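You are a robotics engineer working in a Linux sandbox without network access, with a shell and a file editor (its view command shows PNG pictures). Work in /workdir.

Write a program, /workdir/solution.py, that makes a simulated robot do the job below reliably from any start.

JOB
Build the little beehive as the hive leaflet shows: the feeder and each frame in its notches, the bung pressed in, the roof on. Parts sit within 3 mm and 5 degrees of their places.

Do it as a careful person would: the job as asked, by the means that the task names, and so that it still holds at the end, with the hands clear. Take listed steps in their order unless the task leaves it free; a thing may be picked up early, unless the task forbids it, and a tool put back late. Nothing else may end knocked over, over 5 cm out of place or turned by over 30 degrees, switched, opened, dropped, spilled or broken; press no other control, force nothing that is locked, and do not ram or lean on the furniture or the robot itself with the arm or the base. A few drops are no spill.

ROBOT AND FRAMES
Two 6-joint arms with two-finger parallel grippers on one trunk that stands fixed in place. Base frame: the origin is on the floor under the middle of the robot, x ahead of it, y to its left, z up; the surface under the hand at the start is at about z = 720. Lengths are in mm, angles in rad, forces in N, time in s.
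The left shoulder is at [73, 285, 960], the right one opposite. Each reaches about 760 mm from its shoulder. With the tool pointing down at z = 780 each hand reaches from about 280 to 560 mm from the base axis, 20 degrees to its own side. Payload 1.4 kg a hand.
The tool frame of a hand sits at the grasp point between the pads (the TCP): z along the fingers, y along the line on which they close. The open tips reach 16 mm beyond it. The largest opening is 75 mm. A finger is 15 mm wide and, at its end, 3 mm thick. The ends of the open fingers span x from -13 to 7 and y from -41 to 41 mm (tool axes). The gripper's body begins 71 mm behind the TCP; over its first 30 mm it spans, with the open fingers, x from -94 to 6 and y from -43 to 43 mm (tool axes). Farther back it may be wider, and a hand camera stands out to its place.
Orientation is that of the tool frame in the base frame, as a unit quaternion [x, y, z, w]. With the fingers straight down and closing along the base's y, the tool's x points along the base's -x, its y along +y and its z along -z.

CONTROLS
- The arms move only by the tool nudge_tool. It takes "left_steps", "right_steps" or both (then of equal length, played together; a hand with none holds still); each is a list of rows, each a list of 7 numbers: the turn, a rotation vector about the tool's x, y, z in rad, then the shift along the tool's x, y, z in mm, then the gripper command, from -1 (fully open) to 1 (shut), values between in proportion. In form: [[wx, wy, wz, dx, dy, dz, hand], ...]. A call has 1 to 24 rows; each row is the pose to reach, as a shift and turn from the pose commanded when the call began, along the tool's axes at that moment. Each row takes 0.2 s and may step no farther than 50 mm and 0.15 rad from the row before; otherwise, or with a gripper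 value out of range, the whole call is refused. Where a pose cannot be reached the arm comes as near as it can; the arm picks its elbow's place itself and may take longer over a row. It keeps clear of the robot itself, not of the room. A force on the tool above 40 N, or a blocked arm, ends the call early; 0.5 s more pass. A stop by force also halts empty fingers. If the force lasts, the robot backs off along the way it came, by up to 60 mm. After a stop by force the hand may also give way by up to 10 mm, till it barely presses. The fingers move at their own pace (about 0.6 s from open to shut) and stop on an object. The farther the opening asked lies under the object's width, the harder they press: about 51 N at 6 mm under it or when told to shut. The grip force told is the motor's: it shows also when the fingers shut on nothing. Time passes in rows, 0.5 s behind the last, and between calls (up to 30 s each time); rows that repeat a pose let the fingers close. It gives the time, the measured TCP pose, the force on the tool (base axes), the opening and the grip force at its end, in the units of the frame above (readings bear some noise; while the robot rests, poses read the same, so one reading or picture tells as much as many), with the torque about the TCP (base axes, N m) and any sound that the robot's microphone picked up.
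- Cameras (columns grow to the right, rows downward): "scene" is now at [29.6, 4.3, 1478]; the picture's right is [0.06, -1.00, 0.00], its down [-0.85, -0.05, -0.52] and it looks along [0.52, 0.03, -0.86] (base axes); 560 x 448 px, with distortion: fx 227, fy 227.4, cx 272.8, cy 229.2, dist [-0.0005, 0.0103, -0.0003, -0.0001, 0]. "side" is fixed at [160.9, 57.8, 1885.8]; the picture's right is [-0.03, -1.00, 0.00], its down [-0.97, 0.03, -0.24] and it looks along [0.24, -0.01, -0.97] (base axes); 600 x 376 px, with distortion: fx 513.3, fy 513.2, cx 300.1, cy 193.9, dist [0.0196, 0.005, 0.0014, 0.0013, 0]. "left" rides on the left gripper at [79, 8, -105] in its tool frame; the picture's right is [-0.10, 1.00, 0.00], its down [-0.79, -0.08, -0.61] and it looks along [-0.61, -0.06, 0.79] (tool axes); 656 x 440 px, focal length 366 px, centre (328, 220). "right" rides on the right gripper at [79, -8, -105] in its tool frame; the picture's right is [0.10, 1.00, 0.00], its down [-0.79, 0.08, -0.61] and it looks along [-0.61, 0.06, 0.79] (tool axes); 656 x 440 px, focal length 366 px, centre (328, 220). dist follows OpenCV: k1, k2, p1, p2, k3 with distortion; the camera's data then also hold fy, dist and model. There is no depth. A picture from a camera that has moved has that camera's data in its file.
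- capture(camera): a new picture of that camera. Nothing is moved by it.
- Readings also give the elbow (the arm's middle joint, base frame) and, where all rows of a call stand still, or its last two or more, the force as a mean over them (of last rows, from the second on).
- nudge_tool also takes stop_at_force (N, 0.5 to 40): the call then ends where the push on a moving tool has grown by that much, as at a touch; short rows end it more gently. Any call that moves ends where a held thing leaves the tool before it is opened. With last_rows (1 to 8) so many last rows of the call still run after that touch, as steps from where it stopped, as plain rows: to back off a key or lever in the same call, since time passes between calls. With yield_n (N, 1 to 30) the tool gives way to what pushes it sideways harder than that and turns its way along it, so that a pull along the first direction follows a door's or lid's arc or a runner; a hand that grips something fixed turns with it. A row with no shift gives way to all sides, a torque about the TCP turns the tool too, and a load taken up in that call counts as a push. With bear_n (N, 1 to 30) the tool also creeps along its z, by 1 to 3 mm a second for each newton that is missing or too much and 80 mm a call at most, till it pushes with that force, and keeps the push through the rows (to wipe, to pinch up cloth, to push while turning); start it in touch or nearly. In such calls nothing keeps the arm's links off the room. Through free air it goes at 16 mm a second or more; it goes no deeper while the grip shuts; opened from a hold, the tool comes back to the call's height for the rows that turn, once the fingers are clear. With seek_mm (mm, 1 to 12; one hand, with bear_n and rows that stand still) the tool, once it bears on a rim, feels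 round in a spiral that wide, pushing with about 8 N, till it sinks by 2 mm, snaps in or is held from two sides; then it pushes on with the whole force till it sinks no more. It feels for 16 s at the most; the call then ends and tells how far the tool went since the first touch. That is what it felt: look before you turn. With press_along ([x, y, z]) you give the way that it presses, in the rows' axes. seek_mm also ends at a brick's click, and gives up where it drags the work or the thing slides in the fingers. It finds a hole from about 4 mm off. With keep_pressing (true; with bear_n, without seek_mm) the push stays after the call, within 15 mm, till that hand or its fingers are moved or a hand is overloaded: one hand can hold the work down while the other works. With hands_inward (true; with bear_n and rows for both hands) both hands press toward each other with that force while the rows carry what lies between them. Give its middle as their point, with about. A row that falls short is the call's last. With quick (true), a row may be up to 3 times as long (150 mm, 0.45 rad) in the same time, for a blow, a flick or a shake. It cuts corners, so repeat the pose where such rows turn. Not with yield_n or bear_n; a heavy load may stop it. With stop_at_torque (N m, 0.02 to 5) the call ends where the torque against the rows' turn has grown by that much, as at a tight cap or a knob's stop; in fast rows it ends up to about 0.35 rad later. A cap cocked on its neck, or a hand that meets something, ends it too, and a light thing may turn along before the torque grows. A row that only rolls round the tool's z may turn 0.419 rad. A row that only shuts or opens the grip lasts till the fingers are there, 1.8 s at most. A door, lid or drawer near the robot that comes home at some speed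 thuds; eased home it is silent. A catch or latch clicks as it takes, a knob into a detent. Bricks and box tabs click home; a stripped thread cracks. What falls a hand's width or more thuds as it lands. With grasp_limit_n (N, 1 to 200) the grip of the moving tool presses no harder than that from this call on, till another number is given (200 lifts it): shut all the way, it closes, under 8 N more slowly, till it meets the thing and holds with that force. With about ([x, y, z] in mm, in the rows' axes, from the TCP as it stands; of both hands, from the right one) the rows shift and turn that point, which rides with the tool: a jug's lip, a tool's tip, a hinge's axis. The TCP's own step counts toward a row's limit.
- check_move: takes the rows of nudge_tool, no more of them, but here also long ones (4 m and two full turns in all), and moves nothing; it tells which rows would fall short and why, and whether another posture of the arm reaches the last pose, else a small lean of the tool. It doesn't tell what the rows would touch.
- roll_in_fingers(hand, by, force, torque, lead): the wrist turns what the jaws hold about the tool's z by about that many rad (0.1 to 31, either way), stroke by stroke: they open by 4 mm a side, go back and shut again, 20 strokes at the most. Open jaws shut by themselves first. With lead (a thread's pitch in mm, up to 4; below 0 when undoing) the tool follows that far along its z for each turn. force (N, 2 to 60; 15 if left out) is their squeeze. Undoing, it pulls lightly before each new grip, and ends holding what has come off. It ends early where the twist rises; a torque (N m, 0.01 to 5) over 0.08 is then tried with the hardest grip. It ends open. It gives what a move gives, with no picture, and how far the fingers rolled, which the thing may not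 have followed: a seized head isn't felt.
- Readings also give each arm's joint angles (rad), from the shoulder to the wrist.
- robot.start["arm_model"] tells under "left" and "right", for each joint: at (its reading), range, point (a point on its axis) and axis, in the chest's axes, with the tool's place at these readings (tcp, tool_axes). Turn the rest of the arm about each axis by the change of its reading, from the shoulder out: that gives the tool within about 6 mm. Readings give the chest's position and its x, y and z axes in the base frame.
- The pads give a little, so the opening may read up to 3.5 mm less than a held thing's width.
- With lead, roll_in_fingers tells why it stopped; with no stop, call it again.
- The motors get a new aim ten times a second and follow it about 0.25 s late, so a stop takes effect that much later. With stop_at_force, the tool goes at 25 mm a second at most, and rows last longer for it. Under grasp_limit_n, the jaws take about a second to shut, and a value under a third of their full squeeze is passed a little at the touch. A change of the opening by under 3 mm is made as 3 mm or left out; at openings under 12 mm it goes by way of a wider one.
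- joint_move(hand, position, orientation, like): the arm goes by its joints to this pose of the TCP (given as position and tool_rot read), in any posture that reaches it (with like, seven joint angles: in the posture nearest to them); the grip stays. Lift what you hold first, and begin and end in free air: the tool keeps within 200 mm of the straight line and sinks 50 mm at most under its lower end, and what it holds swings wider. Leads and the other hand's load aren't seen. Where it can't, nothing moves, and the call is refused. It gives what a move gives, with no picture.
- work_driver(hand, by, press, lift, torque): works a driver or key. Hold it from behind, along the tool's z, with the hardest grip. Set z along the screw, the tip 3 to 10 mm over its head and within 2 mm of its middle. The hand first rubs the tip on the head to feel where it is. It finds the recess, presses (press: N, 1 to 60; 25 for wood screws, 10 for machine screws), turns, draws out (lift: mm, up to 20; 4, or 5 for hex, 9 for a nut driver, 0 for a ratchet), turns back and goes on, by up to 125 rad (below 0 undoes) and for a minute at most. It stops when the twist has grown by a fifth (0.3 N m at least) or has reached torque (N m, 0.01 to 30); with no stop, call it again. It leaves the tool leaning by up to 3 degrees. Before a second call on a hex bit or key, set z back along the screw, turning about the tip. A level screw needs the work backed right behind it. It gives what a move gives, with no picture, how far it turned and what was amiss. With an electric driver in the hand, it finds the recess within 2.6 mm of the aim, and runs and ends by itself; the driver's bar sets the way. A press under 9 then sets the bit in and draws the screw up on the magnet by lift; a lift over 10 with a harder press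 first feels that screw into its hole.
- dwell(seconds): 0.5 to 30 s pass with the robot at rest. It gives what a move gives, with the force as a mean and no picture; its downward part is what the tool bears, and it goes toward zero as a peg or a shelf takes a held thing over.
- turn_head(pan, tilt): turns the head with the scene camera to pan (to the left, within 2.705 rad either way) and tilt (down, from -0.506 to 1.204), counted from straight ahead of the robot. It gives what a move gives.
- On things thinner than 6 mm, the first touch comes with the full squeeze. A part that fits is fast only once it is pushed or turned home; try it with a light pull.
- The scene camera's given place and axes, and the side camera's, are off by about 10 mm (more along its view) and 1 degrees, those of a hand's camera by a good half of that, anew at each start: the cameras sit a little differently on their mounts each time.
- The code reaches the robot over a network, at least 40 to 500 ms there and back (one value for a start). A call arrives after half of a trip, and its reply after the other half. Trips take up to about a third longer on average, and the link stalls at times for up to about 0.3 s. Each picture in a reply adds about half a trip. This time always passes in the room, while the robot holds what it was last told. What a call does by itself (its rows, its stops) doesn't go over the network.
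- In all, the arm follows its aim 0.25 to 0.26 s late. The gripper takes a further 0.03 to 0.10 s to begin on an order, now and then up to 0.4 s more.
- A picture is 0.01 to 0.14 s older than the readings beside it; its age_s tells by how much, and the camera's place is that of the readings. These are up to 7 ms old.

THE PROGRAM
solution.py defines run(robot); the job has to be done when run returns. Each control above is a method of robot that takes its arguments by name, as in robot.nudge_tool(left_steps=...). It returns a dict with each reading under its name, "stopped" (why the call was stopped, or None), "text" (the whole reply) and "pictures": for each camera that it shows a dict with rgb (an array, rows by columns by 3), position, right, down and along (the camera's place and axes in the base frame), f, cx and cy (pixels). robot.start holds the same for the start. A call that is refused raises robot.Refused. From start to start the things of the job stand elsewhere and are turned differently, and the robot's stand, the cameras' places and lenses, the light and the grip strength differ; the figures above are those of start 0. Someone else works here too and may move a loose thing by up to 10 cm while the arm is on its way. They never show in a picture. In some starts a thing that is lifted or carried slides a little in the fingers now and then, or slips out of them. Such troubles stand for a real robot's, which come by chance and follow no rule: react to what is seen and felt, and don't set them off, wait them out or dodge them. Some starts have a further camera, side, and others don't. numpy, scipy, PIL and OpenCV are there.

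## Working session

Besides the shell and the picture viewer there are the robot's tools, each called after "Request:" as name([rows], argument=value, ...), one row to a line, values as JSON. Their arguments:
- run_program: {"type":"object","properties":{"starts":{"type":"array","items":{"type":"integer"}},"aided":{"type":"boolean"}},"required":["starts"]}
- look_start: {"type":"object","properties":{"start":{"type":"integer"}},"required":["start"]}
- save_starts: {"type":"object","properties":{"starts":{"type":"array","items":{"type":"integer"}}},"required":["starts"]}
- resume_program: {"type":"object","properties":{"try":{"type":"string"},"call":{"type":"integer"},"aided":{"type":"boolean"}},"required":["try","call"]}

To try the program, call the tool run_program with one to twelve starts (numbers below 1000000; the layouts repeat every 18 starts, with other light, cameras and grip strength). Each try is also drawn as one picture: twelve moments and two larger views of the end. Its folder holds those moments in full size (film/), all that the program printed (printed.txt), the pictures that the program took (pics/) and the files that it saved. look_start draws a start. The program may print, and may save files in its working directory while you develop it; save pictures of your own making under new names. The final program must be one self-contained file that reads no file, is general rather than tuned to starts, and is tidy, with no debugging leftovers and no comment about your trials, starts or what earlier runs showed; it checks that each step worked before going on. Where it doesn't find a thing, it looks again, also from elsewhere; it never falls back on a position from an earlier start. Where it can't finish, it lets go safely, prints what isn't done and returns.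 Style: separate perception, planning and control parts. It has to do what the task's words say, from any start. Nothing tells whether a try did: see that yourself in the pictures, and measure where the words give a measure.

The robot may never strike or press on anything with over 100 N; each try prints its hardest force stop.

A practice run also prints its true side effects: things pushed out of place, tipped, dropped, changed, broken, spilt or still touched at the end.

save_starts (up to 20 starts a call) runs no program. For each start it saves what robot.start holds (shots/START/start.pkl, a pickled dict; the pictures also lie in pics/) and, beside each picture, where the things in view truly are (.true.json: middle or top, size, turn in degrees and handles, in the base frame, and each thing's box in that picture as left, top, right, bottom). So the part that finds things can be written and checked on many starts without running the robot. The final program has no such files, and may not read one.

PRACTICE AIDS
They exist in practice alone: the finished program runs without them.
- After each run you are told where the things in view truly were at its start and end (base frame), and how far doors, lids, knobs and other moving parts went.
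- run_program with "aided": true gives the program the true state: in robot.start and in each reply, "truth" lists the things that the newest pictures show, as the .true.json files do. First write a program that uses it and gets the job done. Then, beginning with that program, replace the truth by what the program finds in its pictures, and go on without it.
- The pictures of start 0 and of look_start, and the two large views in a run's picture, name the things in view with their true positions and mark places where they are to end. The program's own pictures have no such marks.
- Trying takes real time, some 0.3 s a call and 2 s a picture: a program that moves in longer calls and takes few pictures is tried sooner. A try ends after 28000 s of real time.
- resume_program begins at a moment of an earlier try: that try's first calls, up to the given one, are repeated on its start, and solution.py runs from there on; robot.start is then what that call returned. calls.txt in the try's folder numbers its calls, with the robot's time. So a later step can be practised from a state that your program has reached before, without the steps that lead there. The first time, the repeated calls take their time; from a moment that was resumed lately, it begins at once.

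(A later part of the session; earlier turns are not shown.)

```bash
cd /workdir && cat src/m_hands.py src/n_job.py
```

```text
# ======================================================================================
# Control III: taking, passing on and fitting parts
# ======================================================================================

FINGERTIPS = np.array([(x, y, 15.0) for x in (-10, 5) for y in (-15, 15)])


class Handler:
    def __init__(self, world, arms, eyes, scout):
        self.world, self.arms, self.eyes, self.scout = world, arms, eyes, scout

    def go_to(self, hand, tool, opening=None):
        posture, margin = Space.now(self.world, hand).solve(tool)
        if margin < -0.05:
            raise Mishap(f"the {hand} arm cannot reach its goal")
        self.arms.go(hand, posture, opening)

    # ---- taking

    def confirm(self, hand, name):
        """Looks at a part once more before it is taken; tells if it still lies where it was believed to."""
        world, part = self.world, part_of(name)
        before = world.pose(name)
        world.doubt(name, doubt_about(part.body.middle, 1.5, 1.0))
        picture = self.eyes.shoot(hand)
        self.eyes.see_landmark(hand, picture, [name])
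        if not self.eyes.see(hand, picture, name, FAIR_FIT if world.holder[name] in SIDE else SURE_FIT):
            if world.holder[name] in SIDE:
                raise Mishap(f"the {name} is not seen in the other hand")
            views, zone = [View(world, hand, picture)], around(middle_of(world, name), 130)
            sightings = self.scout.sight(name, views, zone, [before])
            if not sightings or sightings[0].rating < 0.5 or offset_of(name, sightings[0].T, before) > 6:
                self.scout.settle(name, hand, views, zone, sightings)
                return False
            self.eyes.see(hand, picture, name, 0.45)
        return offset_of(name, world.pose(name), before) < 12

    def take(self, hand, name, grasp):
        """Grips a part; tells if it did, or if the part was found elsewhere and a new plan is needed."""
        world, arms, giver = self.world, self.arms, self.world.holder[name]
        self.go_to(hand, world.pose(name) @ grasp.T @ shift(z=-APPROACH), grasp.opening)
        if abs(world.width[hand] - grasp.opening) > 2.5:
            arms.fingers(hand, grasp.opening)
        if not self.confirm(hand, name):
            return False
        tool = world.pose(name) @ grasp.T
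        near = min(grasp.depth + 12, APPROACH - 8)
        arms.line(hand, tool @ shift(z=-near))
        arms.line_up(hand, tool, -tool[:3, 2], FINGERTIPS, 1.5, near - 8)
        arms.line(hand, tool @ shift(z=-3), step=6.0, stop_at_force=14)
        if arms.stray(hand, tool, -tool[:3, 2], FINGERTIPS)[1] > 8:
            arms.line(hand, tool @ shift(z=-APPROACH))
            raise Mishap(f"the {hand} fingers met something on their way to the {name}")
        arms.line(hand, tool, step=6.0)
        arms.line_up(hand, tool, -tool[:3, 2], FINGERTIPS, 2.0, 0.0)
        arms.fingers(hand, 0)
        if not -4.5 < world.width[hand] - grasp.width < 3.5:
            arms.fingers(hand, grasp.opening)
            arms.line(hand, tool @ shift(z=-APPROACH))
            world.doubt(name, doubt_about(grasp.T, 5, 5))
            raise Mishap(f"the {hand} fingers did not close on the {name} as they should")
        if giver in SIDE:
            arms.fingers(giver, min(world.width[giver] + 20, OPEN_WIDTH))
        world.hand_to(name, hand, doubt_about(grasp.T, (0.7, 4, 0.7), (4, 1.5, 4)))
        world.take_fact(hand, name, inverse(grasp.T), doubt_about(grasp.T, (20, 0.7, 20), (1, 20, 1)))
        if giver in SIDE:
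            arms.line(giver, world.pose(giver) @ shift(z=-APPROACH))
        return True

    def check_load(self, hand, *others):
        """Looks how the held part lies in the fingers now; tells which of the other parts were seen too."""
        world, name = self.world, self.world.held(hand)
        self.feel_load(hand)
        picture = self.eyes.shoot(hand)
        seen = {other: self.eyes.see(hand, picture, other) for other in others}
        for mm, degrees in ((1.0, 1.5), (5, 8), (12, 20)):
            world.doubt(name, doubt_about(inverse(world.value[name]), (mm, 0.1, mm), (0.2, degrees, 0.2)))
            if self.eyes.see(hand, picture, name, 0.62 if mm == 1 else 0.5) is not False:
                return seen
        raise Mishap(f"the {name} is not seen in the {hand} hand")

    def feel_load(self, hand):
        if self.world.held(hand) and self.world.width[hand] < 4:
            raise Mishap(f"the {self.world.held(hand)} has slipped out of the {hand} hand")

    def lift(self, hand, height):
        stopped = self.arms.line(hand, shift(z=height) @ self.world.pose(hand), step=14.0)
        if stopped:
            raise Mishap(f"the {hand} arm was stopped while it lifted: {stopped}")
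        self.check_load(hand)

    # ---- letting go

    def release(self, hand, opening, holder, doubt):
        world = self.world
        world.hand_to(world.held(hand), holder, doubt)
        self.arms.fingers(hand, opening)
        world.strain(hand, False)
        self.arms.line(hand, world.pose(hand) @ shift(z=-APPROACH))

    def set_down(self, hand, grasp, stop):
        """Puts the held part down on the way, to be taken anew."""
        world, name = self.world, self.world.held(hand)
        self.go_to(hand, shift(z=stop.rise) @ stop.T @ inverse(world.value[name]))
        self.check_load(hand)
        tool = stop.T @ inverse(world.value[name])
        self.arms.line(hand, shift(z=12) @ tool)
        for _ in range(2):
            self.arms.line(hand, shift(z=-2) @ tool, step=5.0, stop_at_force=10)
        self.release(hand, grasp.opening, None, doubt_about(part_of(name).body.middle, 2, 2))

    def post_watcher(self, hand, name, tool):
        """Sets the free hand's camera where it sees the held part and its seat together; tells if it could."""
        world, seat, watcher = self.world, SEATS[name], OTHER[hand]
        body, place = part_of(name).body, world.pose(seat.base) @ seat.place
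        points = [apply(place, np.array([x, y, z])) for x in (body.low[0], body.high[0]) for y in (body.low[1], body.high[1])
                  for z in (seat.watched - 25, seat.watched + 40)]
        postures = Space(world, hand, ()).solve(np.array([tool, tool @ shift(z=-APPROACH - 15)]))[0]
        wish = Wish(np.array(points), 150 + body.radius, (0.7, 0.5 * SIDE[hand], -0.6), world.pile("floor") + [name],
                    avoid=[body for q in postures for body in arm_bodies(world, hand, q)])
        try:
            self.scout.place_camera(watcher, wish)
        except Mishap:
            return False
        return True

    def look_at_seat(self, hand, watched):
        name = self.world.held(hand)
        self.check_load(hand, SEATS[name].base)
        if watched:
            picture = self.eyes.shoot(OTHER[hand])
            for part in (SEATS[name].base, name):
                self.eyes.see(OTHER[hand], picture, part)

    def install(self, hand, grasp, stop):
        """Brings the held part down into its place and lets it go there."""
        world, arms, name = self.world, self.arms, self.world.held(hand)
        seat, part = SEATS[name], part_of(name)
        place = inverse(world.pose(seat.base)) @ stop.T

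        def tool(height):
            return world.pose(seat.base) @ shift(z=height) @ place @ inverse(world.value[name])

        def outline():
            return apply(world.value[name], part.body.corners)

        hover = max(stop.rise, seat.entry + 18)
        self.go_to(hand, tool(hover))
        watched = self.post_watcher(hand, name, tool(0))
        self.look_at_seat(hand, watched)
        arms.line_up(hand, tool(0), UP, outline(), 4.0, hover - 6)
        arms.line(hand, tool(seat.entry + 10))
        arms.line_up(hand, tool(0), UP, outline(), 2.0, seat.entry + 5)
        self.look_at_seat(hand, watched)
        arms.line_up(hand, tool(0), UP, outline(), seat.play, seat.entry)
        height, stalls = np.inf, 0
        while height > 1.2 and stalls < 2:
            arms.line(hand, tool(-2.5), step=5.0, stop_at_force=seat.force)
            world.strain(hand, True)
            self.look_at_seat(hand, watched)
            before, (across, height) = height, misfit(world, name)
            stalls += height > before - 1.0
        if height > 3.0 or across > 3.0:
            world.strain(hand, False)
            self.lift(hand, hover - height)
            raise Mishap(f"the {name} did not go into its place")
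        self.release(hand, grasp.opening, seat.base, doubt_about(part.body.middle, 1.2, 1.0))
        return watched
# ======================================================================================
# The job
# ======================================================================================

class Builder:
    def __init__(self, robot):
        self.world = World()
        self.arms, self.eyes = Arms(robot, self.world), Eyes(robot, self.world)
        self.scout = Scout(self.world, self.arms, self.eyes)
        self.handler = Handler(self.world, self.arms, self.eyes, self.scout)

    def advance(self, name):
        """Plans the part's way from where it is now, and does the next thing on it; tells if that was the last."""
        world, handler, seat = self.world, self.handler, SEATS[name]
        goals = [world.pose(seat.base) @ seat.place @ T for T in part_of(name).alike]
        way = Itinerary(world, name, goals)
        legs = way.plan()
        if legs is None:
            raise Mishap(f"the {name} is out of reach")
        hand, grasp, stop = legs[0]
        postures = Space(world, hand, ()).solve(np.array([world.pose(name), stop.T]) @ grasp.T)[0]
        self.arms.park(OTHER[hand], postures)
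        if world.holder[name] != hand:
            if handler.take(hand, name, grasp):
                handler.lift(hand, way.stops[0].rise)
        elif len(legs) == 1:
            watched = handler.install(hand, grasp, stop)
            return self.inspect([hand] + [OTHER[hand]] * watched, name)
        elif stop.in_air:
            handler.go_to(hand, stop.T @ grasp.T)
            handler.check_load(hand)
            handler.take(legs[1][0], name, legs[1][1])
        else:
            handler.set_down(hand, grasp, stop)
        return False

    def inspect(self, hands, name):
        seen = False
        for hand in hands:
            picture = self.eyes.shoot(hand)
            self.eyes.see(hand, picture, SEATS[name].base)
            seen |= bool(self.eyes.see(hand, picture, name))
        across, height = misfit(self.world, name)
        return seen and across < 2.5 and height < 2.5

    def fit(self, name):
        for _ in range(10):
            try:
                if self.advance(name):
                    return True
            except Mishap as mishap:
                print(mishap)
        return False


def run(robot):
    builder = Builder(robot)
    builder.scout.survey()
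    for name in SEATS:
        if not builder.fit(name):
            print("Not done:", name)
            break
    for hand in SIDE:
        builder.arms.park(hand)
```

```bash
cd /workdir && cat src/e_world.py src/g_space.py
```

```text
# ======================================================================================
# Perception II: one Kalman filter over the arms' errors and the places of all parts
# ======================================================================================

SLOP = np.radians(0.12)
FLEX = np.array([0, 0.001, 0.001, 0.008, 0.018, 0.008])
STRAIN = np.diag(np.radians([0.2, 0.2, 0.2, 0.7, 1.0, 0.7]) ** 2)


def spread(mm, degrees):
    """Covariance of a twist; each of the two may be one number or three."""
    return np.diag(np.r_[np.broadcast_to(mm, 3), np.radians(np.broadcast_to(degrees, 3))] ** 2.0)


def doubt_about(centre, mm, degrees):
    """Covariance of a part that may have shifted, and turned about a point or pose given in its own axes."""
    A = adjoint(centre if centre.ndim == 2 else pose(centre))
    return A @ spread(mm, degrees) @ A.T


ARM_ERRORS = {"offset": np.diag(np.radians([1.5, 1.5, 2, 2, 2, 2]) ** 2),
              "flex": np.diag([0, 0.002, 0.002, 0.009, 0.009, 0.012]) ** 2,
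              "slop": np.eye(6) * SLOP ** 2,
              "strain": np.zeros((6, 6)),
              "base": spread(7, 0.7),
              "mount": spread(4.5, 0.7),
              "lens": np.diag([0.003, 2.5, 2.5, 0.008]) ** 2}


def chain(a, b):
    """Product of two poses, each with the Jacobian of its twist."""
    return a[0] @ b[0], adjoint(inverse(b[0])) @ a[1] + b[1]


def seen_from(a, b):
    return chain((inverse(a[0]), -adjoint(a[0]) @ a[1]), b)


class World:
    """What is believed of the arms and parts. A part's pose is kept in the axes of the hand or part that holds it."""

    def __init__(self):
        self.value, self.rows, self.P = {}, {}, np.zeros((0, 0))
        self.holder, self.reading, self.width = {}, {}, {}
        self.surveyed = False
        for hand in SIDE:
            for key, covariance in ARM_ERRORS.items():
                usual = {"base": shoulder(hand), "mount": CAMERA_MOUNT[hand], "flex": FLEX}
                self._set((hand, key), usual.get(key, np.zeros(len(covariance))), covariance)

    def _set(self, key, value, covariance, J=None):
        """Gives a key a new value: a function of the state so far (J), plus fresh uncertainty."""
        size = len(covariance)
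        J = np.zeros((size, len(self.P))) if J is None else J
        if key not in self.rows:
            self.rows[key] = slice(len(self.P), len(self.P) + size)
            self.P, J = np.pad(self.P, (0, size)), np.pad(J, ((0, 0), (0, size)))
        rows, cross = self.rows[key], J @ self.P
        self.P[rows], self.P[:, rows] = cross, cross.T
        self.P[rows, rows] = cross @ J.T + covariance
        self.value[key] = value

    def _own(self, key):
        return self.value[key], np.eye(len(self.P))[self.rows[key]]

    # ---- the arms

    def read(self, hand, tool):
        """Takes in the tool pose that the motors tell."""
        q = joint_angles(shoulder(hand), tool)
        kept = np.exp(-np.sum((q - self.reading.get(hand, q)) ** 2) / 0.6 ** 2)
        slop, J = self._own((hand, "slop"))
        self._set((hand, "slop"), kept * slop, (1 - kept ** 2) * ARM_ERRORS["slop"], kept * J)
        self.reading[hand] = q

    def strain(self, hand, touching):
        """While a hand presses on something, its joints bend further by an unknown amount."""
        self._set((hand, "strain"), np.zeros(6), STRAIN * touching)

    def held(self, hand):
        return next((name for name, holder in self.holder.items() if holder == hand), None)

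    def _torques(self, hand, q):
        name = self.held(hand)
        load = (part_of(name).mass, apply(self.value[name], part_of(name).body.middle)) if name else ()
        return gravity_torques(link_poses(shoulder(hand), q), *load)

    def bias(self, hand, q):
        """How far the true joint angles lie from those read."""
        return (self.value[hand, "offset"] + self.value[hand, "slop"] + self.value[hand, "strain"]
                + self.value[hand, "flex"] * self._torques(hand, q))

    def links(self, hand):
        return link_poses(self.value[hand, "base"], self.posture(hand))

    def tool(self, hand):
        base, J = self._own((hand, "base"))
        links = self.links(hand)
        back = inverse(links[-1])
        J = adjoint(back @ base) @ J
        turns = np.array([adjoint(back @ link)[:, 3 + axis] for link, axis in zip(links, JOINT_AXES)]).T
        for key in ("offset", "slop", "strain"):
            J[:, self.rows[hand, key]] = turns
        J[:, self.rows[hand, "flex"]] = turns * self._torques(hand, self.reading[hand])
        return links[-1], J

    def camera(self, hand):
        return chain(self.tool(hand), self._own((hand, "mount")))

    def reading_for(self, hand, tool):
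        """The tool pose that the motors will tell when the tool truly has this pose."""
        q = joint_angles(self.value[hand, "base"], tool)
        return link_poses(shoulder(hand), q - self.bias(hand, q - self.value[hand, "offset"]))[-1]

    # ---- the parts

    def frame(self, name):
        """Pose and Jacobian of a part, or of a hand's tool."""
        if name in SIDE:
            return self.tool(name)
        holder = self.holder[name]
        return chain(self.frame(holder), self._own(name)) if holder else self._own(name)

    def pose(self, name):
        if name in SIDE:
            return self.links(name)[-1]
        return self.pose(self.holder[name]) @ self.value[name] if self.holder[name] else self.value[name]

    def posture(self, hand):
        return self.reading[hand] + self.bias(hand, self.reading[hand])

    def put(self, name, T, covariance, on=None, holder=None):
        """Believes a part to have the pose T, in the room or relative to another frame."""
        place = (T, np.zeros((6, len(self.P))))
        place = chain(self.frame(on), place) if on else place
        place = seen_from(self.frame(holder), place) if holder else place
        self._set(name, place[0], covariance, place[1])
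        self.holder[name] = holder

    def hand_to(self, name, holder, covariance):
        self.put(name, pose(), covariance, on=name, holder=holder)

    def root(self, name):
        """The part at the bottom of the pile that this one belongs to."""
        holder = self.holder[name]
        return name if holder is None or holder in SIDE else self.root(holder)

    def pile(self, name):
        """A part and all that it carries."""
        return [name] + [above for other, holder in self.holder.items() if holder == name for above in self.pile(other)]

    def doubt(self, name, covariance):
        self.P[self.rows[name], self.rows[name]] += covariance

    def forget(self, name):
        self.holder.pop(name, None)

    def relative(self, a, b):
        """Pose of b in a, and its covariance."""
        T, J = seen_from(self.frame(a), self.frame(b))
        return T, J @ self.P @ J.T

    def in_camera(self, hand, name):
        T, J = seen_from(self.camera(hand), self.frame(name))
        return T, J @ self.P @ J.T + spread(0.2, 0.05)

    # ---- measurements

    def _update(self, measure, information, pull):
        """Iterated update; measure() gives the measurement's offset from the belief, and its Jacobian."""
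        prior, step = dict(self.value), np.zeros(len(self.P))
        for _ in range(3):
            offset, H = measure()
            gain = self.P @ H.T @ np.linalg.inv(np.eye(len(H)) + information @ H @ self.P @ H.T)
            step = gain @ (pull + information @ (offset + H @ step))
            for key, value in prior.items():
                change = step[self.rows[key]]
                self.value[key] = value @ from_twist(change) if value.ndim == 2 else value + change
        self.P = self.P - gain @ information @ H @ self.P
        self.P = (self.P + self.P.T) / 2

    def take_match(self, hand, name, match, lens, noise=spread(0.15, 0.05)):
        def measure():
            T, J = seen_from(self.camera(hand), self.frame(name))
            now, lens_J = self._own((hand, "lens"))
            return np.r_[to_twist(inverse(T) @ match.T), lens - now], np.vstack([J, lens_J])

        soften = np.linalg.inv(np.eye(10) + match.information @ np.pad(noise, (0, 4)))
        self._update(measure, soften @ match.information, soften @ match.pull)

    def take_fact(self, a, b, T, covariance):
        """Learns that b has the pose T in a."""
        def measure():
            now, J = seen_from(self.frame(a), self.frame(b))
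            return to_twist(inverse(now) @ T), J

        self._update(measure, np.linalg.inv(covariance), np.zeros(6))
# ======================================================================================
# Planning I: free space and routes through it
# ======================================================================================

TRUNK = Body([block((-100, 115), (-380, 380), (800, 905)), block((-100, 75), (-75, 75), (0, 1600))], 0)
TABLE_TOP = Body([block((0, 2000), (-2000, 2000), (0, TABLE))], 0)
# What stands round the hive's floor, in the floor's axes: the leaflet behind it and the shelf to the right.
SURROUNDINGS = Body([*[block((168 + 0.25 * z, 380), (-215, 215), (z, z + 55)) for z in range(0, 275, 55)],
                     block((-700, 700), (-1200, -652), (-700, 1200))], 0)
# Room that the arms keep out of till they have seen what is there.
UNSEEN = Body([block((150, 2000), (-2000, 2000), (0, 850)), block((560, 2000), (-280, 280), (0, 1000)),
               block((-500, 2000), (-2000, -640), (0, 2000))], 0)
TRAVEL_GAP = 18.0


def arm_bodies(world, hand, posture=None):
    links = world.links(hand) if posture is None else link_poses(world.value[hand, "base"], posture)
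    return [(gripper_body(round(world.width[hand])), links[-1])] + [(body, links[k]) for k, body in LINK_BODIES]


def scenery(world, without=()):
    """Bodies and their poses: what stands round the hive, and all parts but those named."""
    bodies = [(part_of(name).body, world.pose(name)) for name in world.holder if name not in without]
    return bodies + ([(SURROUNDINGS, world.pose("floor"))] if "floor" in world.holder else [])


def obstacles(world, without=()):
    room = [TRUNK, TABLE_TOP] + ([] if world.surveyed else [UNSEEN])
    return [(body, pose()) for body in room] + scenery(world, without)


def distances(points, bodies, limit):
    """Distance of points (any shape) from the nearest body, no more than limit."""
    flat = points.reshape(-1, 3)
    out = np.broadcast_to(limit, points.shape[:-1]).astype(float).ravel()
    low, high = flat.min(0) - out.max(), flat.max(0) + out.max()
    for body, T in bodies:
        middle, half = apply(T, body.middle), np.abs(T[:3, :3]) @ (body.high - body.middle)
        if (middle + half > low).all() and (middle - half < high).all():
            out = body.distance(apply(inverse(T), flat), out)
    return out.reshape(points.shape[:-1])


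class Space:
    """Where one arm may be, among the given bodies and with the given load (a part and its pose in the tool)."""

    def __init__(self, world, hand, bodies, load=None):
        self.hand, self.bodies, self.load = hand, bodies, load
        self.base, self.bias = world.value[hand, "base"], world.bias(hand, world.reading[hand])

    @classmethod
    def now(cls, world, hand):
        name = world.held(hand)
        bodies = obstacles(world, world.pile(name) if name else ()) + arm_bodies(world, OTHER[hand])
        return cls(world, hand, bodies, name and (part_of(name), world.value[name]))

    def solve(self, tools):
        """Postures for tool poses, and how far (rad) they stay from the joints' limits."""
        q = joint_angles(self.base, tools)
        return q, np.where(q[..., 2] > 0.3, joint_margin(q - self.bias), -1.0)

    def tool(self, q):
        return link_poses(self.base, q)[..., -1, :, :]

    def clearance(self, q, width, limit=30.0):
        """For each of several postures, the least gap that the arm and its load leave."""
        balls = arm_balls(round(width))
        links = link_poses(self.base, q)
        points = np.concatenate([apply(links[:, k], balls[balls[:, 0] == k, 1:4]) for k in (1, 2, 3, 6)], 1)
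        radii = balls[:, 4] + 2.0 * (balls[:, 4] > 0)
        gaps = (distances(points, self.bodies, radii + limit) - radii).min(1)
        if self.load:
            part, grip = self.load
            poses, arm = links[:, -1] @ grip, balls[:, 0] < 6
            own = distances(apply(inverse(poses), points[:, arm]), [(part.body, pose())], radii[arm] + limit) - radii[arm]
            gaps = np.min([gaps, own.min(1), distances(apply(poses, part.skin), self.bodies, limit).min(1)], 0)
        return gaps

    def sweep(self, a, b, step=12.0):
        """Postures from a to b, about `step` mm apart."""
        return np.linspace(a, b, 2 + int(travel(a, b) / step))

    def route(self, start, goal, width):
        """Postures to pass through from start to goal, or None. Near its ends a route may run close to things."""
        ends = np.array([start, goal])
        tools, end_gaps = self.tool(ends), self.clearance(ends, width)
        ways = [shift(z=up) @ T @ shift(z=-back) for T in tools for up, back in
                ((25, 0), (60, 0), (120, 0), (200, 0), (0, 30), (0, 80), (70, 70), (160, 90))]
        ways += [shift(x, y, 0) @ T for T in tools for x, y in ((-60, 0), (0, 50), (0, -50))]
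        between, margin = self.solve(np.array(ways))
        high = [(heading, lean, 1.75, 1.1, 0, 0) for heading in (-0.9, -0.4, 0, 0.4, 0.9) for lean in (-0.5, 0.05)]
        middles = [(start + goal) / 2 + [0, -lift, 0, 0, 0, 0] for lift in (0.2, 0.45, 0.7)]
        middles += [end + [0, -lift, 0, 0, 0, 0] for end in ends for lift in (0.3, 0.6)]
        nodes = np.vstack([ends, between[margin > 0.03], high, middles])
        nodes = nodes[(joint_margin(nodes - self.bias) > 0.03) | (np.arange(len(nodes)) < 2)]

        def free(postures):
            away = travel(postures[:, None], ends)
            needed = np.minimum(TRAVEL_GAP, (end_gaps - 1.5 + 0.12 * np.maximum(away - 25, 0)).min(1))
            return self.clearance(postures, width) >= needed

        nodes = nodes[free(nodes)]
        lengths = travel(nodes[:, None], nodes) + 40
        tried = np.zeros(lengths.shape, bool)
        for _ in range(150):
            before = dijkstra(lengths, indices=0, return_predecessors=True)[1]
            if before[1] < 0:
                break
            path = [1]
            while path[0]:
                path.insert(0, before[path[0]])
            for a, b in zip(path, path[1:]):
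                if not tried[a, b] and not free(self.sweep(nodes[a], nodes[b], 16.0)).all():
                    lengths[a, b] = lengths[b, a] = np.inf
                    break
                tried[a, b] = tried[b, a] = True
            else:
                return nodes[path]
        return None


def travel(a, b):
    """About how far (mm) the hand moves between two postures."""
    return np.linalg.norm((a - b) * [450, 450, 350, 220, 190, 110], axis=-1)


def parking(world, hand, others=()):
    """A posture that keeps an arm out of the way, also of these postures of the other arm."""
    postures = np.array([(SIDE[hand] * heading, lean, elbow, wrist, 0, 0) for heading in (0, 0.5, 1.0)
                         for lean, elbow, wrist in ((-0.5, 1.75, 1.3), (-0.3, 1.15, 1.4))])
    bodies = obstacles(world, world.holder) + [body for q in others for body in arm_bodies(world, OTHER[hand], q)]
    return postures[Space(world, hand, bodies).clearance(postures, OPEN_WIDTH, 70.0).argmax()]
```

```bash
cd /workdir && cat src/h_moves.py src/i_views.py
```

```text
# ======================================================================================
# Planning II: which hand takes a part how, and where it changes its grip on the way
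# ======================================================================================

APPROACH = 55.0


def offset_of(name, A, B):
    """How far the corners of a part lie apart in two poses, at most."""
    part = part_of(name)
    corners = apply(A, part.body.corners)
    return min(np.linalg.norm(corners - apply(B @ T, part.body.corners), axis=1).max() for T in part.alike)


def misfit(world, name):
    """How far a part's middle lies beside its place, and how far its corners lie above it."""
    seat, part = SEATS[name], part_of(name)
    T = inverse(world.pose(seat.base) @ seat.place) @ world.pose(name)
    T = min((T @ alike for alike in part.alike), key=lambda T: abs(yaw_of(T)))
    return (np.linalg.norm((apply(T, part.body.middle) - part.body.middle)[:2]),
            (apply(T, part.body.corners) - part.body.corners)[:, 2].max())


def free_height(part, T, bodies):
    """How far a part must rise from T to be clear of the things round it."""
    heights = np.arange(20.0, 140.0, 5.0)
    gaps = distances(apply(T, part.skin) + heights[:, None, None] * UP, bodies, 12.0).min(1)
    return heights[np.argmax(gaps >= min(gaps.max(), 12.0) - 0.5)]


def handover_poses(part):
    """Poses of a part in free air, where both hands can reach it."""
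    faces = [turn("x", a) for a in (0, 90, 180, 270)] + [turn("y", a) for a in (90, 270)]
    return [shift(400, 0, 1030) @ turn("z", yaw) @ turn("x", tilt) @ face @ pose(-part.body.middle)
            for yaw in range(0, 360, 30) for tilt in (0, 30, -30) for face in faces]


def resting_poses(world, name, bodies):
    """Free places where a part can be set down upright, to be taken anew."""
    part, poses = part_of(name), []
    yaws = [turn("z", yaw) for yaw in range(0, 360, 30)]
    if name == "crown" and "box" in world.holder:
        return [world.pose("box") @ shift(z=BOX_HEIGHT) @ yaw for yaw in yaws]
    if name == "slide":
        return poses
    wide = name in ("box", "roof")
    floor = world.pose("floor")
    for x, y in itertools.product((-150, -80, 0), (320, 390) if wide else (-500, -430, -170, -80, 80)):
        for yaw in yaws:
            T = floor @ shift(x, y, BOARD - TABLE if wide else 0) @ yaw @ part.rests[0]
            if distances(apply(shift(z=16) @ T, part.skin), bodies, 15.0).min() > 14:
                poses.append(T)
    return poses


@functools.lru_cache(maxsize=None)
def pair_cost(giving, taking):
    """Cost of one hand joining the other on a part; infinite where they would touch."""
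    balls = arm_balls(round(taking.opening))
    balls = balls[balls[:, 0] == 6]
    bodies = [gripper_body(round(giving.opening)), gripper_body(round(giving.width))]
    bodies += [body for link, body in LINK_BODIES if link == 6]
    poses = [inverse(giving.T @ shift(z=-a)) @ taking.T @ shift(z=-b) for a, b in ((0, 0), (0, 20), (0, 50), (20, 0), (50, 0))]
    gaps = distances(apply(np.array(poses), balls[:, 1:4]), [(body, pose()) for body in bodies], balls[:, 4] + 20)
    least = (gaps - balls[:, 4]).min()
    return np.inf if least < 6 else (20 - least) / 14


class Stop:
    """A pose of a part on its way, where a hand takes it or lets it go."""

    def __init__(self, T, in_air=False):
        self.T, self.in_air, self.rise = T, in_air, 0.0 if in_air else None


class Itinerary:
    """Finds the cheapest way to bring a part to one of several goal poses.

    Costs are first reckoned from reach alone. Clearance is only checked for the way that looks
    best, over and over, until that way proves free."""

    def __init__(self, world, name, goals, shunned=()):
        self.world, self.name, self.part = world, name, part_of(name)
        self.holder = world.holder[name] if world.holder[name] in SIDE else None
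        self.grasps = list(self.part.grasps)
        self.least_margin, self.least_gap = (0.0, 0.0) if self.holder else (0.06, 1.2)
        if self.holder:
            width = world.width[self.holder]
            near = min(self.grasps, key=lambda g: abs(g.width - width) + gap(g.T, inverse(world.value[name]))[0])
            self.grasps.append(Grasp(inverse(world.value[name]), near.width, near.opening, 0.0))
        self.bodies = obstacles(world, world.pile(name))
        self.stops, self.costs, self.checked = [], {hand: [] for hand in SIDE}, set()
        self.add([Stop(world.pose(name))] + [Stop(T) for T in goals])
        self.goals = np.arange(1, len(self.stops))
        self.pairs = np.zeros((len(self.grasps),) * 2)
        for hand, grasp in shunned:
            if grasp in self.grasps:
                self.costs[hand][0, self.grasps.index(grasp)] += 1.0

    def add(self, stops):
        tools = np.array([stop.T for stop in stops])[:, None] @ np.array([grasp.T for grasp in self.grasps])
        for hand in SIDE:
            space = Space(self.world, hand, ())
            q, margin = space.solve(tools)
            margin = np.minimum(margin, space.solve(tools @ shift(z=-APPROACH))[1])
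            cost = 4 * np.maximum(0.3 - margin, 0) + 0.1 * q[..., 4] ** 2 + 0.03 * q[..., 5] ** 2
            cost = np.where(margin > self.least_margin, cost + 0.5 * np.array([g.cost for g in self.grasps]), np.inf)
            self.costs[hand] = np.vstack([*self.costs[hand], *cost])
        self.stops += stops

    def check(self, s, hand, g):
        """Works out the true cost of a grasp at a stop, and of the next cheapest ones there too."""
        stop, costs = self.stops[s], self.costs[hand][s]
        if stop.rise is None:
            stop.rise = free_height(self.part, stop.T, self.bodies)
        around = Space(self.world, hand, self.bodies)
        itself = Space(self.world, hand, self.bodies + [(self.part.body, stop.T)] * (self.name != "bung"))
        for k in [g, *[k for k in np.argsort(costs) if (s, hand, k) not in self.checked and k != g][:5]]:
            self.checked.add((s, hand, k))
            if np.isfinite(costs[k]):
                grasp = self.grasps[k]
                T = stop.T @ grasp.T
                coming = itself.solve(np.array([T @ shift(z=-d) for d in (0, 10, 22, 36, APPROACH)]))[0]
                rising, margin = around.solve(np.array([shift(z=stop.rise * share) @ T for share in (0.3, 0.6, 1)]))
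                least = min(itself.clearance(coming, grasp.opening, 8.0).min(), around.clearance(rising, grasp.width, 8.0).min())
                free = least > self.least_gap and margin.min() > self.least_margin
                costs[k] += 0.15 * max(6 - least, 0) + 2 * max(0.2 - margin.min(), 0) if free else np.inf

    def arms_meet(self, s, giver, g, taker, k):
        stop, width = self.stops[s], self.grasps[k].opening
        space = Space(self.world, giver, ())
        links = link_poses(space.base, space.solve(stop.T @ self.grasps[g].T)[0])
        space = Space(self.world, taker, [(body, links[link]) for link, body in LINK_BODIES])
        tools = np.array([stop.T @ self.grasps[k].T @ shift(z=-d) for d in (0, APPROACH)])
        return space.clearance(space.solve(tools)[0], width).min() < 12

    def cheapest(self, changes):
        """The best way with so many changes of grip, as legs: (hand, grasp, stop it is brought to)."""
        in_air = np.array([stop.in_air for stop in self.stops])
        usable = np.arange(len(self.stops)) > self.goals[-1]
        ways = {hand: [(self.costs[hand][s, g], [(hand, g, s)])
                       for g, s in enumerate(self.goals[self.costs[hand][self.goals].argmin(0)])] for hand in SIDE}
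        for _ in range(changes):
            longer = {hand: [(np.inf, [])] * len(self.grasps) for hand in SIDE}
            for giver, taker in itertools.product(SIDE, SIDE):
                taking = self.costs[taker] + [cost for cost, _ in ways[taker]]
                stops = np.flatnonzero(usable & (~in_air | (giver != taker)) & np.isfinite(taking.min(1) + self.costs[giver].min(1)))
                grips = np.flatnonzero(np.isfinite(taking[stops]).any(0))
                if len(stops):
                    total = (self.costs[giver][stops, :, None] + taking[np.ix_(stops, grips)][:, None]
                             + np.where(in_air[stops, None, None], self.pairs[:, grips], 0.5))
                    for g, options in enumerate(total.transpose(1, 0, 2)):
                        s, k = np.unravel_index(options.argmin(), options.shape)
                        if options[s, k] < longer[giver][g][0]:
                            longer[giver][g] = (options[s, k], [(giver, g, stops[s])] + ways[taker][grips[k]][1])
            ways = longer
        if self.holder:
            return ways[self.holder][-1]
        return min(((cost + self.costs[hand][0, g], legs) for hand in SIDE for g, (cost, legs) in enumerate(ways[hand])),
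                   key=lambda way: way[0])

    def proves_free(self, legs):
        starts = [None if self.holder else 0] + [s for _, _, s in legs]
        for (giver, g, s), (taker, k, _) in zip(legs, legs[1:]):
            if self.stops[s].in_air and ("pairs", g) not in self.checked:
                self.checked.add(("pairs", g))
                self.pairs[g] = [pair_cost(self.grasps[g], other) for other in self.grasps]
                return False
        unchecked = [(s, hand, g) for (hand, g, end), start in zip(legs, starts) for s in (start, end)
                     if s is not None and (s, hand, g) not in self.checked]
        for entry in unchecked:
            if entry not in self.checked:
                self.check(*entry)
        for (giver, g, s), (taker, k, _) in zip(legs, legs[1:]):
            if not unchecked and self.stops[s].in_air and self.arms_meet(s, giver, g, taker, k):
                self.costs[taker][s, k] = np.inf
                return False
        return not unchecked

    def plan(self, most_changes=2):
        """Legs of the way, each (hand, grasp, stop); None where there is no way."""
        for changes in range(most_changes + 1):
            if changes == 1:
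                self.add([Stop(T) for T in resting_poses(self.world, self.name, self.bodies)]
                         + [Stop(T, in_air=True) for T in handover_poses(self.part)])
            for _ in range(400):
                cost, legs = self.cheapest(changes)
                if not np.isfinite(cost):
                    break
                if self.proves_free(legs):
                    self.cost = cost
                    return [(hand, self.grasps[g], self.stops[s]) for hand, g, s in legs]
        return None
# ======================================================================================
# Planning III: where to look from
# ======================================================================================

FIELD, FIELD_CELL = np.array([0.84, 0.54]), 0.04


@functools.lru_cache(maxsize=None)
def free_field(hand):
    """Map of the directions in which a hand's camera sees past its open fingers."""
    slopes = np.dstack(np.meshgrid(*[np.arange(-half, half, FIELD_CELL) for half in FIELD], indexing="ij"))
    rays = np.dstack([slopes + FIELD_CELL / 2, np.ones(slopes.shape[:2])])
    mount = CAMERA_MOUNT[hand]
    hidden = gripper_body(round(OPEN_WIDTH)).hides(apply(mount, 400 * rays.reshape(-1, 3)), mount[:3, 3], grow=3.0)
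    return np.pad(~hidden.reshape(slopes.shape[:2]), 1)


def in_field(hand, cameras, points):
    """Which points lie in the free part of the picture, for one camera pose or many."""
    seen, field = apply(inverse(cameras), points), free_field(hand)
    cells = np.clip((seen[..., :2] / np.maximum(seen[..., 2:], 1) + FIELD) / FIELD_CELL + 1, 0, np.subtract(field.shape, 1))
    return field[cells[..., 0].astype(int), cells[..., 1].astype(int)]


def unblocked(world, hand, eye, points, subjects=()):
    """Which points neither the other arm nor any thing but the subjects hides from the eye."""
    hidden = np.zeros(len(points), bool)
    for body, T in scenery(world, subjects) + arm_bodies(world, OTHER[hand]):
        hidden |= body.hides(apply(inverse(T), points), apply(inverse(T), eye), start=2.5)
    return ~hidden


class Wish:
    """What a picture is to show: points with weights, seen from about so far and along about this direction,
    though not along the earlier ones. The subjects are the parts that the points lie on; the arm is to avoid
    some bodies beside those that are there now."""

    def __init__(self, points, distance, direction, subjects=(), earlier=(), weights=None, avoid=()):
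        self.points, self.distance, self.direction = points, distance, unit(np.array(direction, float))
        self.subjects, self.earlier, self.avoid = subjects, earlier, list(avoid)
        self.weights = np.full(len(points), 1 / len(points)) if weights is None else weights / weights.sum()
        self.middle = self.weights @ points

    @classmethod
    def of(cls, world, name, distance, direction, earlier=()):
        skin = part_of(name).skin
        return cls(apply(world.pose(name), skin[::1 + len(skin) // 60]), distance, direction, [name], earlier)


def viewpoint(world, hand, wish):
    """The posture whose picture suits the wish best; None if there is none."""
    space, mount = Space.now(world, hand), world.value[hand, "mount"]
    space.bodies += wish.avoid
    angles = np.array(list(itertools.product(range(-135, 136, 15), range(20, -71, -10), (0, -25, 25, -50, 50))))
    turns = np.tile(np.eye(4), (len(angles), 1, 1))
    turns[:, :3, :3] = Rotation.from_euler("ZYX", angles, degrees=True).as_matrix()
    aims = list(itertools.product((1.0, 1.25, 1.55), (-0.3, -0.12)))
    tools = np.concatenate([pose(wish.middle) @ turns @ DOWN @ pose(-apply(mount, unit([0, slope, 1]) * wish.distance * k))
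                            for k, slope in aims])
    farther = np.repeat([k for k, _ in aims], len(turns))
    q, margin = space.solve(tools)
    cameras, farther, q, margin = (a[margin > 0.08] for a in (tools @ mount, farther, q, margin))
    rays = unit(wish.middle - cameras[:, :3, 3])
    framed = in_field(hand, cameras, wish.points)
    cost = (4 * (1 - rays @ wish.direction) + 1.5 * (farther - 1) + 2 * np.maximum(0.3 - margin, 0)
            + 0.15 * q[:, 4] ** 2 + 0.1 * q[:, 5] ** 2 + 0.0003 * travel(q, world.posture(hand))
            + 5 * (~framed @ wish.weights))
    for other in wish.earlier:
        cost += 1.5 * np.exp((rays @ other - 1) / 0.06)
    order, best = np.argsort(cost)[:1200], (np.inf, None)
    for batch in np.array_split(order, 1 + len(order) // 40):
        if not len(batch) or cost[batch[0]] > best[0] - 0.3:
            break
        for k in batch[space.clearance(q[batch], world.width[hand]) > 26][:4]:
            hidden = framed[k] & ~unblocked(world, hand, cameras[k, :3, 3], wish.points, wish.subjects)
            best = min(best, (cost[k] + 4 * (hidden @ wish.weights), q[k]), key=lambda option: option[0])
    return best[1]
```

```bash
cd /workdir && cat src/l_scout.py; cat dev_rec.py dev_seed.py v/config.py
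```

```text
# ======================================================================================
# Control II: taking the cameras round to find the parts
# ======================================================================================

# Corners of each hand's side of the table, from the middle of the hive's floor.
ZONES = {"left": ((-230, 190), (220, 520)), "right": ((-250, -610), (190, -70))}
HOMES = {"crown": "right", "feeder": "right", "slide": "right", "bung": "right", "box": "left", "roof": "left"}


def middle_of(world, name):
    return apply(world.pose(name), part_of(name).body.middle)


def around(point, reach):
    return point[:2] - reach, point[:2] + reach


def grid(low, high, z, step=35.0):
    xs, ys = (np.linspace(low[k], high[k], 2 + int((high[k] - low[k]) / step)) for k in (0, 1))
    return np.array([(x, y, z) for x in xs for y in ys])


def lying_poses(name):
    levels = (BOARD,) if name == "stock" else (TABLE, BOARD)
    return [shift(z=z) @ rest for rest in part_of(name).rests for z in levels]


def stands_out(sightings, lead):
    """Whether the best sighting fits well, and better by so much than any other guess."""
    rivals = [s.weight for s in sightings if s.differs(sightings[0])]
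    return bool(sightings) and sightings[0].rating > 0.58 and sightings[0].weight > max(rivals + [0]) + max(lead, 3)


class Scout:
    def __init__(self, world, arms, eyes):
        self.world, self.arms, self.eyes = world, arms, eyes

    def place_camera(self, hand, wish):
        posture = viewpoint(self.world, hand, wish)
        if posture is None:
            raise Mishap(f"the {hand} camera has no place to look from")
        self.arms.go(hand, posture, None if self.world.held(hand) else OPEN_WIDTH)

    def view_of(self, hand, wish):
        self.place_camera(hand, wish)
        picture = self.eyes.shoot(hand)
        self.eyes.see_landmark(hand, picture, wish.subjects)
        return View(self.world, hand, picture)

    def zone(self, hand):
        return [self.world.pose("floor")[:2, 3] + corner for corner in ZONES[hand]]

    def anchor(self, hand):
        """Finds the hive's floor, and learns from it how the hand and its camera truly stand."""
        world, known = self.world, "floor" in self.world.holder
        for k, guess in enumerate(((480, 20), (590, 0), (390, 20), (480, -60), (590, 70), (500, 120), (500, -120))):
            middle = world.pose("floor")[:2, 3] - (20, 0) if known else np.array(guess)
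            points = grid(middle - (130, 170), middle + (130, 170), TABLE + DECK)
            self.place_camera(hand, Wish(points, 400, (0.45 + 0.1 * k, -0.2 * SIDE[hand], -1), ["floor"]))
            picture = self.eyes.shoot(hand)
            self.eyes.see_fingers(hand, picture)
            zone = around(middle, 90) if known else ((300, -200), (720, 200))
            if self.eyes.spot(hand, picture, "floor", zone, max(0.66 - 0.03 * k - 0.1 * known, 0.5)):
                return
        raise Mishap("the hive's floor is not to be seen")

    def open_table(self, zone):
        """Points just over the table, where a part could lie."""
        points = grid(*zone, BOARD + 8)
        return points[distances(points, scenery(self.world), 5.0) > 0]

    def next_view(self, hand, zone, views):
        """A view of that stretch of the zone which the views so far have shown least."""
        points = self.open_table(zone)
        shown = np.reshape([view.shows(points) & (np.linalg.norm(points - view.eye, axis=1) < 600) for view in views],
                           (len(views), len(points)))
        weights = np.exp(-((points[:, None] - points) ** 2).sum(2) / (2 * 120.0 ** 2)) * 0.15 ** shown.sum(0)
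        k = weights.sum(1).argmax()
        earlier = [unit(points[k] - view.eye) for view, showed in zip(views, shown[:, k]) if showed]
        slant = np.clip((points[k, 0] - 250) / 500, 0.1, 0.7)
        return self.view_of(hand, Wish(points, 370, (slant, 0, -1), (), earlier, np.sqrt(weights[k]) * weights[k] ** 0.3))

    def tour(self, hand, views, share):
        """Adds views of a hand's side of the table till they show so much of it."""
        zone, views = self.zone(hand), list(views)
        points = self.open_table(zone)
        while len(views) < 2 or len(views) < 5 and np.any([view.shows(points) for view in views], 0).mean() < share:
            views.append(self.next_view(hand, zone, views))
        return views

    def sight(self, name, views, zone, guesses=()):
        """Believes the best that the views show of a part, and gives all sightings."""
        sightings = search(views, name, lying_poses(name), *zone, guesses)
        self.world.forget(name)
        if sightings and sightings[0].rating > 0.5:
            best = sightings[0]
            doubt = best.covariance + doubt_about(part_of(name).body.middle, 2.5, 0.8)
            self.world.put(name, inverse(self.world.pose("floor")) @ best.T, doubt, on="floor")
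        return sightings

    def settle(self, name, hand, views, zone, sightings):
        """Looks from ever new places till one sighting of a part stands out; tells if one does."""
        world, views, sights = self.world, list(views), []
        for _ in range(7):
            if stands_out(sightings, 15 - 4 * len(sights)):
                return True
            if name in world.holder and len(sights) < (4 if sightings[0].rating > 0.58 else 1):
                views.append(self.view_of(hand, Wish.of(world, name, 170 + part_of(name).body.radius, (1, 0, -1), sights)))
                sights.append(unit(middle_of(world, name) - views[-1].eye))
            else:
                zone, sights = self.zone(hand), []
                views.append(self.next_view(hand, zone, views))
            sightings = self.sight(name, views[-7:], zone, [s.T for s in sightings[:3]])
        world.forget(name)
        return False

    def find_rack(self):
        """Finds the rack with its frames; gives the views of that side of the table."""
        world, zone = self.world, self.zone("right")
        middle = world.pose("floor")[:2, 3] + (-100, -300)
        points = np.vstack([grid(middle - (100, 160), middle + (100, 160), z, 50) for z in (BOARD, BOARD + 85)])
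        for lean in (0.0, 0.4, -0.4):
            picture = self.view_of("right", Wish(points, 370, (0.6, lean, -0.8))).picture
            if self.eyes.spot("right", picture, "stock", zone, FAIR_FIT):
                break
        views = self.tour("right", [View(world, "right", picture)], 0.93)
        sightings = self.sight("stock", views, zone, [world.pose("stock")] if "stock" in world.holder else [])
        if not self.settle("stock", "right", views, zone, sightings):
            raise Mishap("the rack of frames is not to be seen")
        world.put("rack", pose(), spread(0.3, 0.05), on="stock")
        world.forget("stock")
        for name, y in zip(FRAMES, NOTCHES):
            world.put(name, shift(0, y, RACK_LEDGE), spread((1.5, 0.7, 0.3), 0.7), on="rack", holder="rack")
        return views

    def survey(self):
        """Finds the floor, the rack and as many of the parts as show."""
        world = self.world
        for hand in SIDE:
            self.arms.park(hand)
        self.anchor("left")
        self.view_of("left", Wish(apply(world.pose("floor"), PARTS["floor"].body.corners), 300, (0.7, -0.3, -0.7)))
        views = {"left": self.tour("left", [], 0.8)}
        self.arms.park("left")
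        self.anchor("right")
        views["right"] = self.find_rack()
        hung = {"feeder": [world.pose("rack") @ shift(0, NOTCHES[5], RACK_LEDGE)]}
        found = {name: self.sight(name, views[hand], self.zone(hand), hung.get(name, ())) for name, hand in HOMES.items()}
        world.surveyed = True
        for name, hand in HOMES.items():
            if not stands_out(found[name], 15):
                self.arms.park(OTHER[hand])
                self.settle(name, hand, views[hand], self.zone(hand), found[name])
# ---- development only: records every picture with the belief before it, and logs the steps
import pickle, time as _time, resource, traceback
_LOG=open('log.txt','w'); _TR=open('trace.txt','w'); _N=[0]; _T0=_time.time(); _R=[None]
np.set_printoptions(precision=1,suppress=True,linewidth=200)
DEG=np.array([1,1,1,57.3,57.3,57.3])
_print=print
def log(*a): _print(*a,file=_LOG,flush=True)
def print(*a): log('PRINT',*a); _print(*a)
class _Rec:
    def __init__(s,r): s.r=r; s.start=r.start; s.calls=0; s.t=0; s.Refused=r.Refused; _R[0]=s; s.cmd={h:pose(r.start[h+'_position'],Rotation.from_quat(r.start[h+'_tool_rot']).as_matrix()) for h in SIDE}
    def capture(s,**k):
        s.calls+=1; s.last=s.r.capture(**k); return s.last
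    def __getattr__(s,n):
        def f(**k):
            s.calls+=1; r=getattr(s.r,n)(**k); s.t=r.get('t',s.t)
            extra=[l for l in r['text'].split('\n') if not l.startswith(('t:','left','right','chest','head')) and l.strip()]
            extra=[l[:110] for l in extra if not l.startswith('stopped')]
            if r.get('stopped') or extra: log('  NOTE',s.calls,(r['stopped'] or '')[:80],extra,r['left_force'],r['right_force'])
            for h in SIDE:
                if h+'_steps' in k:
                    M=pose(r[h+'_position'],Rotation.from_quat(r[h+'_tool_rot']).as_matrix()); v=k[h+'_steps'][-1]
                    s.cmd[h]=s.cmd[h]@from_twist(np.r_[v[3:6],v[:3]]) if not r.get('stopped') else M
                    C=s.cmd[h]
                    _print(s.calls,h[0],len(k[h+'_steps']),'t%.1f'%s.t,M[:3,3],'lead',C[:3,3]-M[:3,3],np.degrees(Rotation.from_matrix(C[:3,:3]@M[:3,:3].T).as_rotvec()),'F',np.array(r[h+'_force']),'w',r[h+'_width'],r[h+'_grasp_force'],'STOP'*bool(r.get('stopped')),file=_TR,flush=True)
            return r
        return f
def _wrap(c,n,post):
    f=getattr(c,n)
    def g(self,*a,**k):
        r=f(self,*a,**k); post(self,r,*a,**k); return r
    setattr(c,n,g)
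def _shot(self,p,hand):
    _N[0]+=1; r=self.robot.last; d=dict(r['pictures'][hand]); d['rgb']=cv2.imencode('.png',d['rgb'])[1]
    pickle.dump(dict(hand=hand,world=self.world.__dict__,data=d,truth=r.get('truth')),open('s%03d.pkl'%_N[0],'wb'))
    log('shot',_N[0],hand,'call',self.robot.calls,'t %.0f real %.0f cpu %.0f mem %d'%(self.robot.t,_time.time()-_T0,_time.process_time(),resource.getrusage(0).ru_maxrss/1000))
_wrap(Eyes,'shoot',_shot)
_fit=fit_body; _M=[None]
def fit_body(p,b,T,*a,**k): m=_fit(p,b,T,*a,**k); _M[0]=(m,T); return m
_wrap(Eyes,'see',lambda s,r,h,p,n,*a: log('   see',n,r,'%.2f n%d'%(_M[0][0].score,_M[0][0].count),to_twist(inverse(_M[0][1])@_M[0][0].T)*DEG))
_wrap(Eyes,'spot',lambda s,r,h,p,n,*a: log('   spot',n,r))
_wrap(Scout,'sight',lambda s,R,n,*a: log('  sight',n,*['%.2f:%.0f(%d,%d,%d|%d/%d)'%(x.rating,x.weight,*apply(x.T,part_of(n).body.middle),yaw_of(x.T),tilt_of(x.T)) for x in R[:1]+[x for x in R if x.differs(R[0])][:2]]))
_wrap(Itinerary,'plan',lambda s,L: log('PLAN',s.name,L and ['%s%s w%d t%d'%(h[0],'~'*st.in_air,g.width,tilt_of(st.T@g.T@DOWN)) for h,g,st in L],'%.1f'%getattr(s,'cost',0)))
_wrap(Arms,'fingers',lambda s,r,h,w,**k: log('  fingers',h,w,s.world.width[h],s.reply[h+'_grasp_force'],s.reply[h+'_force']))
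_wrap(Arms,'line_up',lambda s,r,h,T,b,P,*a: log('  line_up',r,np.array(s.stray(h,T,b,P)),'call',s.robot.calls))
_wrap(Arms,'go',lambda s,r,h,q,*a: log('  go',h,s.world.pose(h)[:3,3],'call',s.robot.calls))
_mis=misfit
def misfit(w,n):
    r=_mis(w,n); T,C=w.relative(SEATS[n].base,n); log('  misfit',n,np.array(r),'sd',np.sqrt(np.diag(C))*DEG,T[:3,3]); return r
_run=run
def run(robot):
    try: _run(_Rec(robot))
    except Exception: log(traceback.format_exc()); _print('CRASH')
# ---- development only (aided runs): seeds the parts from the truth, and fits only some of them
_TRUE=pickle.load(open('/workdir/v/truth18.pkl','rb')); _CFG={}; exec(open('/workdir/v/config.py').read(),_CFG)
def _layout(start):
    T={t['name']:np.array(t['middle'] if 'middle' in t else t['centre'],float) for t in start['truth']}
    key={'hive box':'box','hive roof':'roof','crown board':'crown','syrup feeder':'feeder','cork bung':'bung'}
    return int(np.argmin([sum(np.linalg.norm(T[k]-apply(P[n],PARTS[n].body.middle)) for k,n in key.items() if k in T) for P in _TRUE]))
_survey=Scout.survey
def _seeded(s):
    i=_layout(_R[0].start); P=_TRUE[i]; w=s.world; todo=_CFG['TODO'].get(i); log('LAYOUT',i,todo)
    for k in list(SEATS):
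        if todo and k not in todo: del SEATS[k]
    if i in _CFG['SURVEY']: return _survey(s)
    for h in SIDE: s.arms.park(h)
    w.put('floor',P['floor'],spread((3,3,.3),(.1,.1,1)))
    for n in ('rack','box','roof','crown','feeder','slide','bung'): w.put(n,P[n],doubt_about(PARTS[n].body.middle,3,1 if n=='rack' else 2.5))
    for n,y in zip(FRAMES,NOTCHES): w.put(n,shift(0,y,RACK_LEDGE),spread((1.5,.7,.3),.7),on='rack',holder='rack')
    w.surveyed=True
    s.anchor('right'); s.view_of('right',Wish(apply(P['rack'],PARTS['stock'].body.corners),370,(.6,0,-.8))); s.arms.park('right')
    s.anchor('left'); s.view_of('left',Wish(apply(P['box'],PARTS['box'].body.corners),350,(.6,0,-.8)))
Scout.survey=_seeded
TODO={0:['box','slide','feeder'],7:['box','frame 1','frame 2','frame 5'],9:['box','slide','crown','roof'],13:['box','crown','bung','roof'],3:['box','feeder','crown','bung'],11:['box','slide']}
SURVEY={0,11}
```

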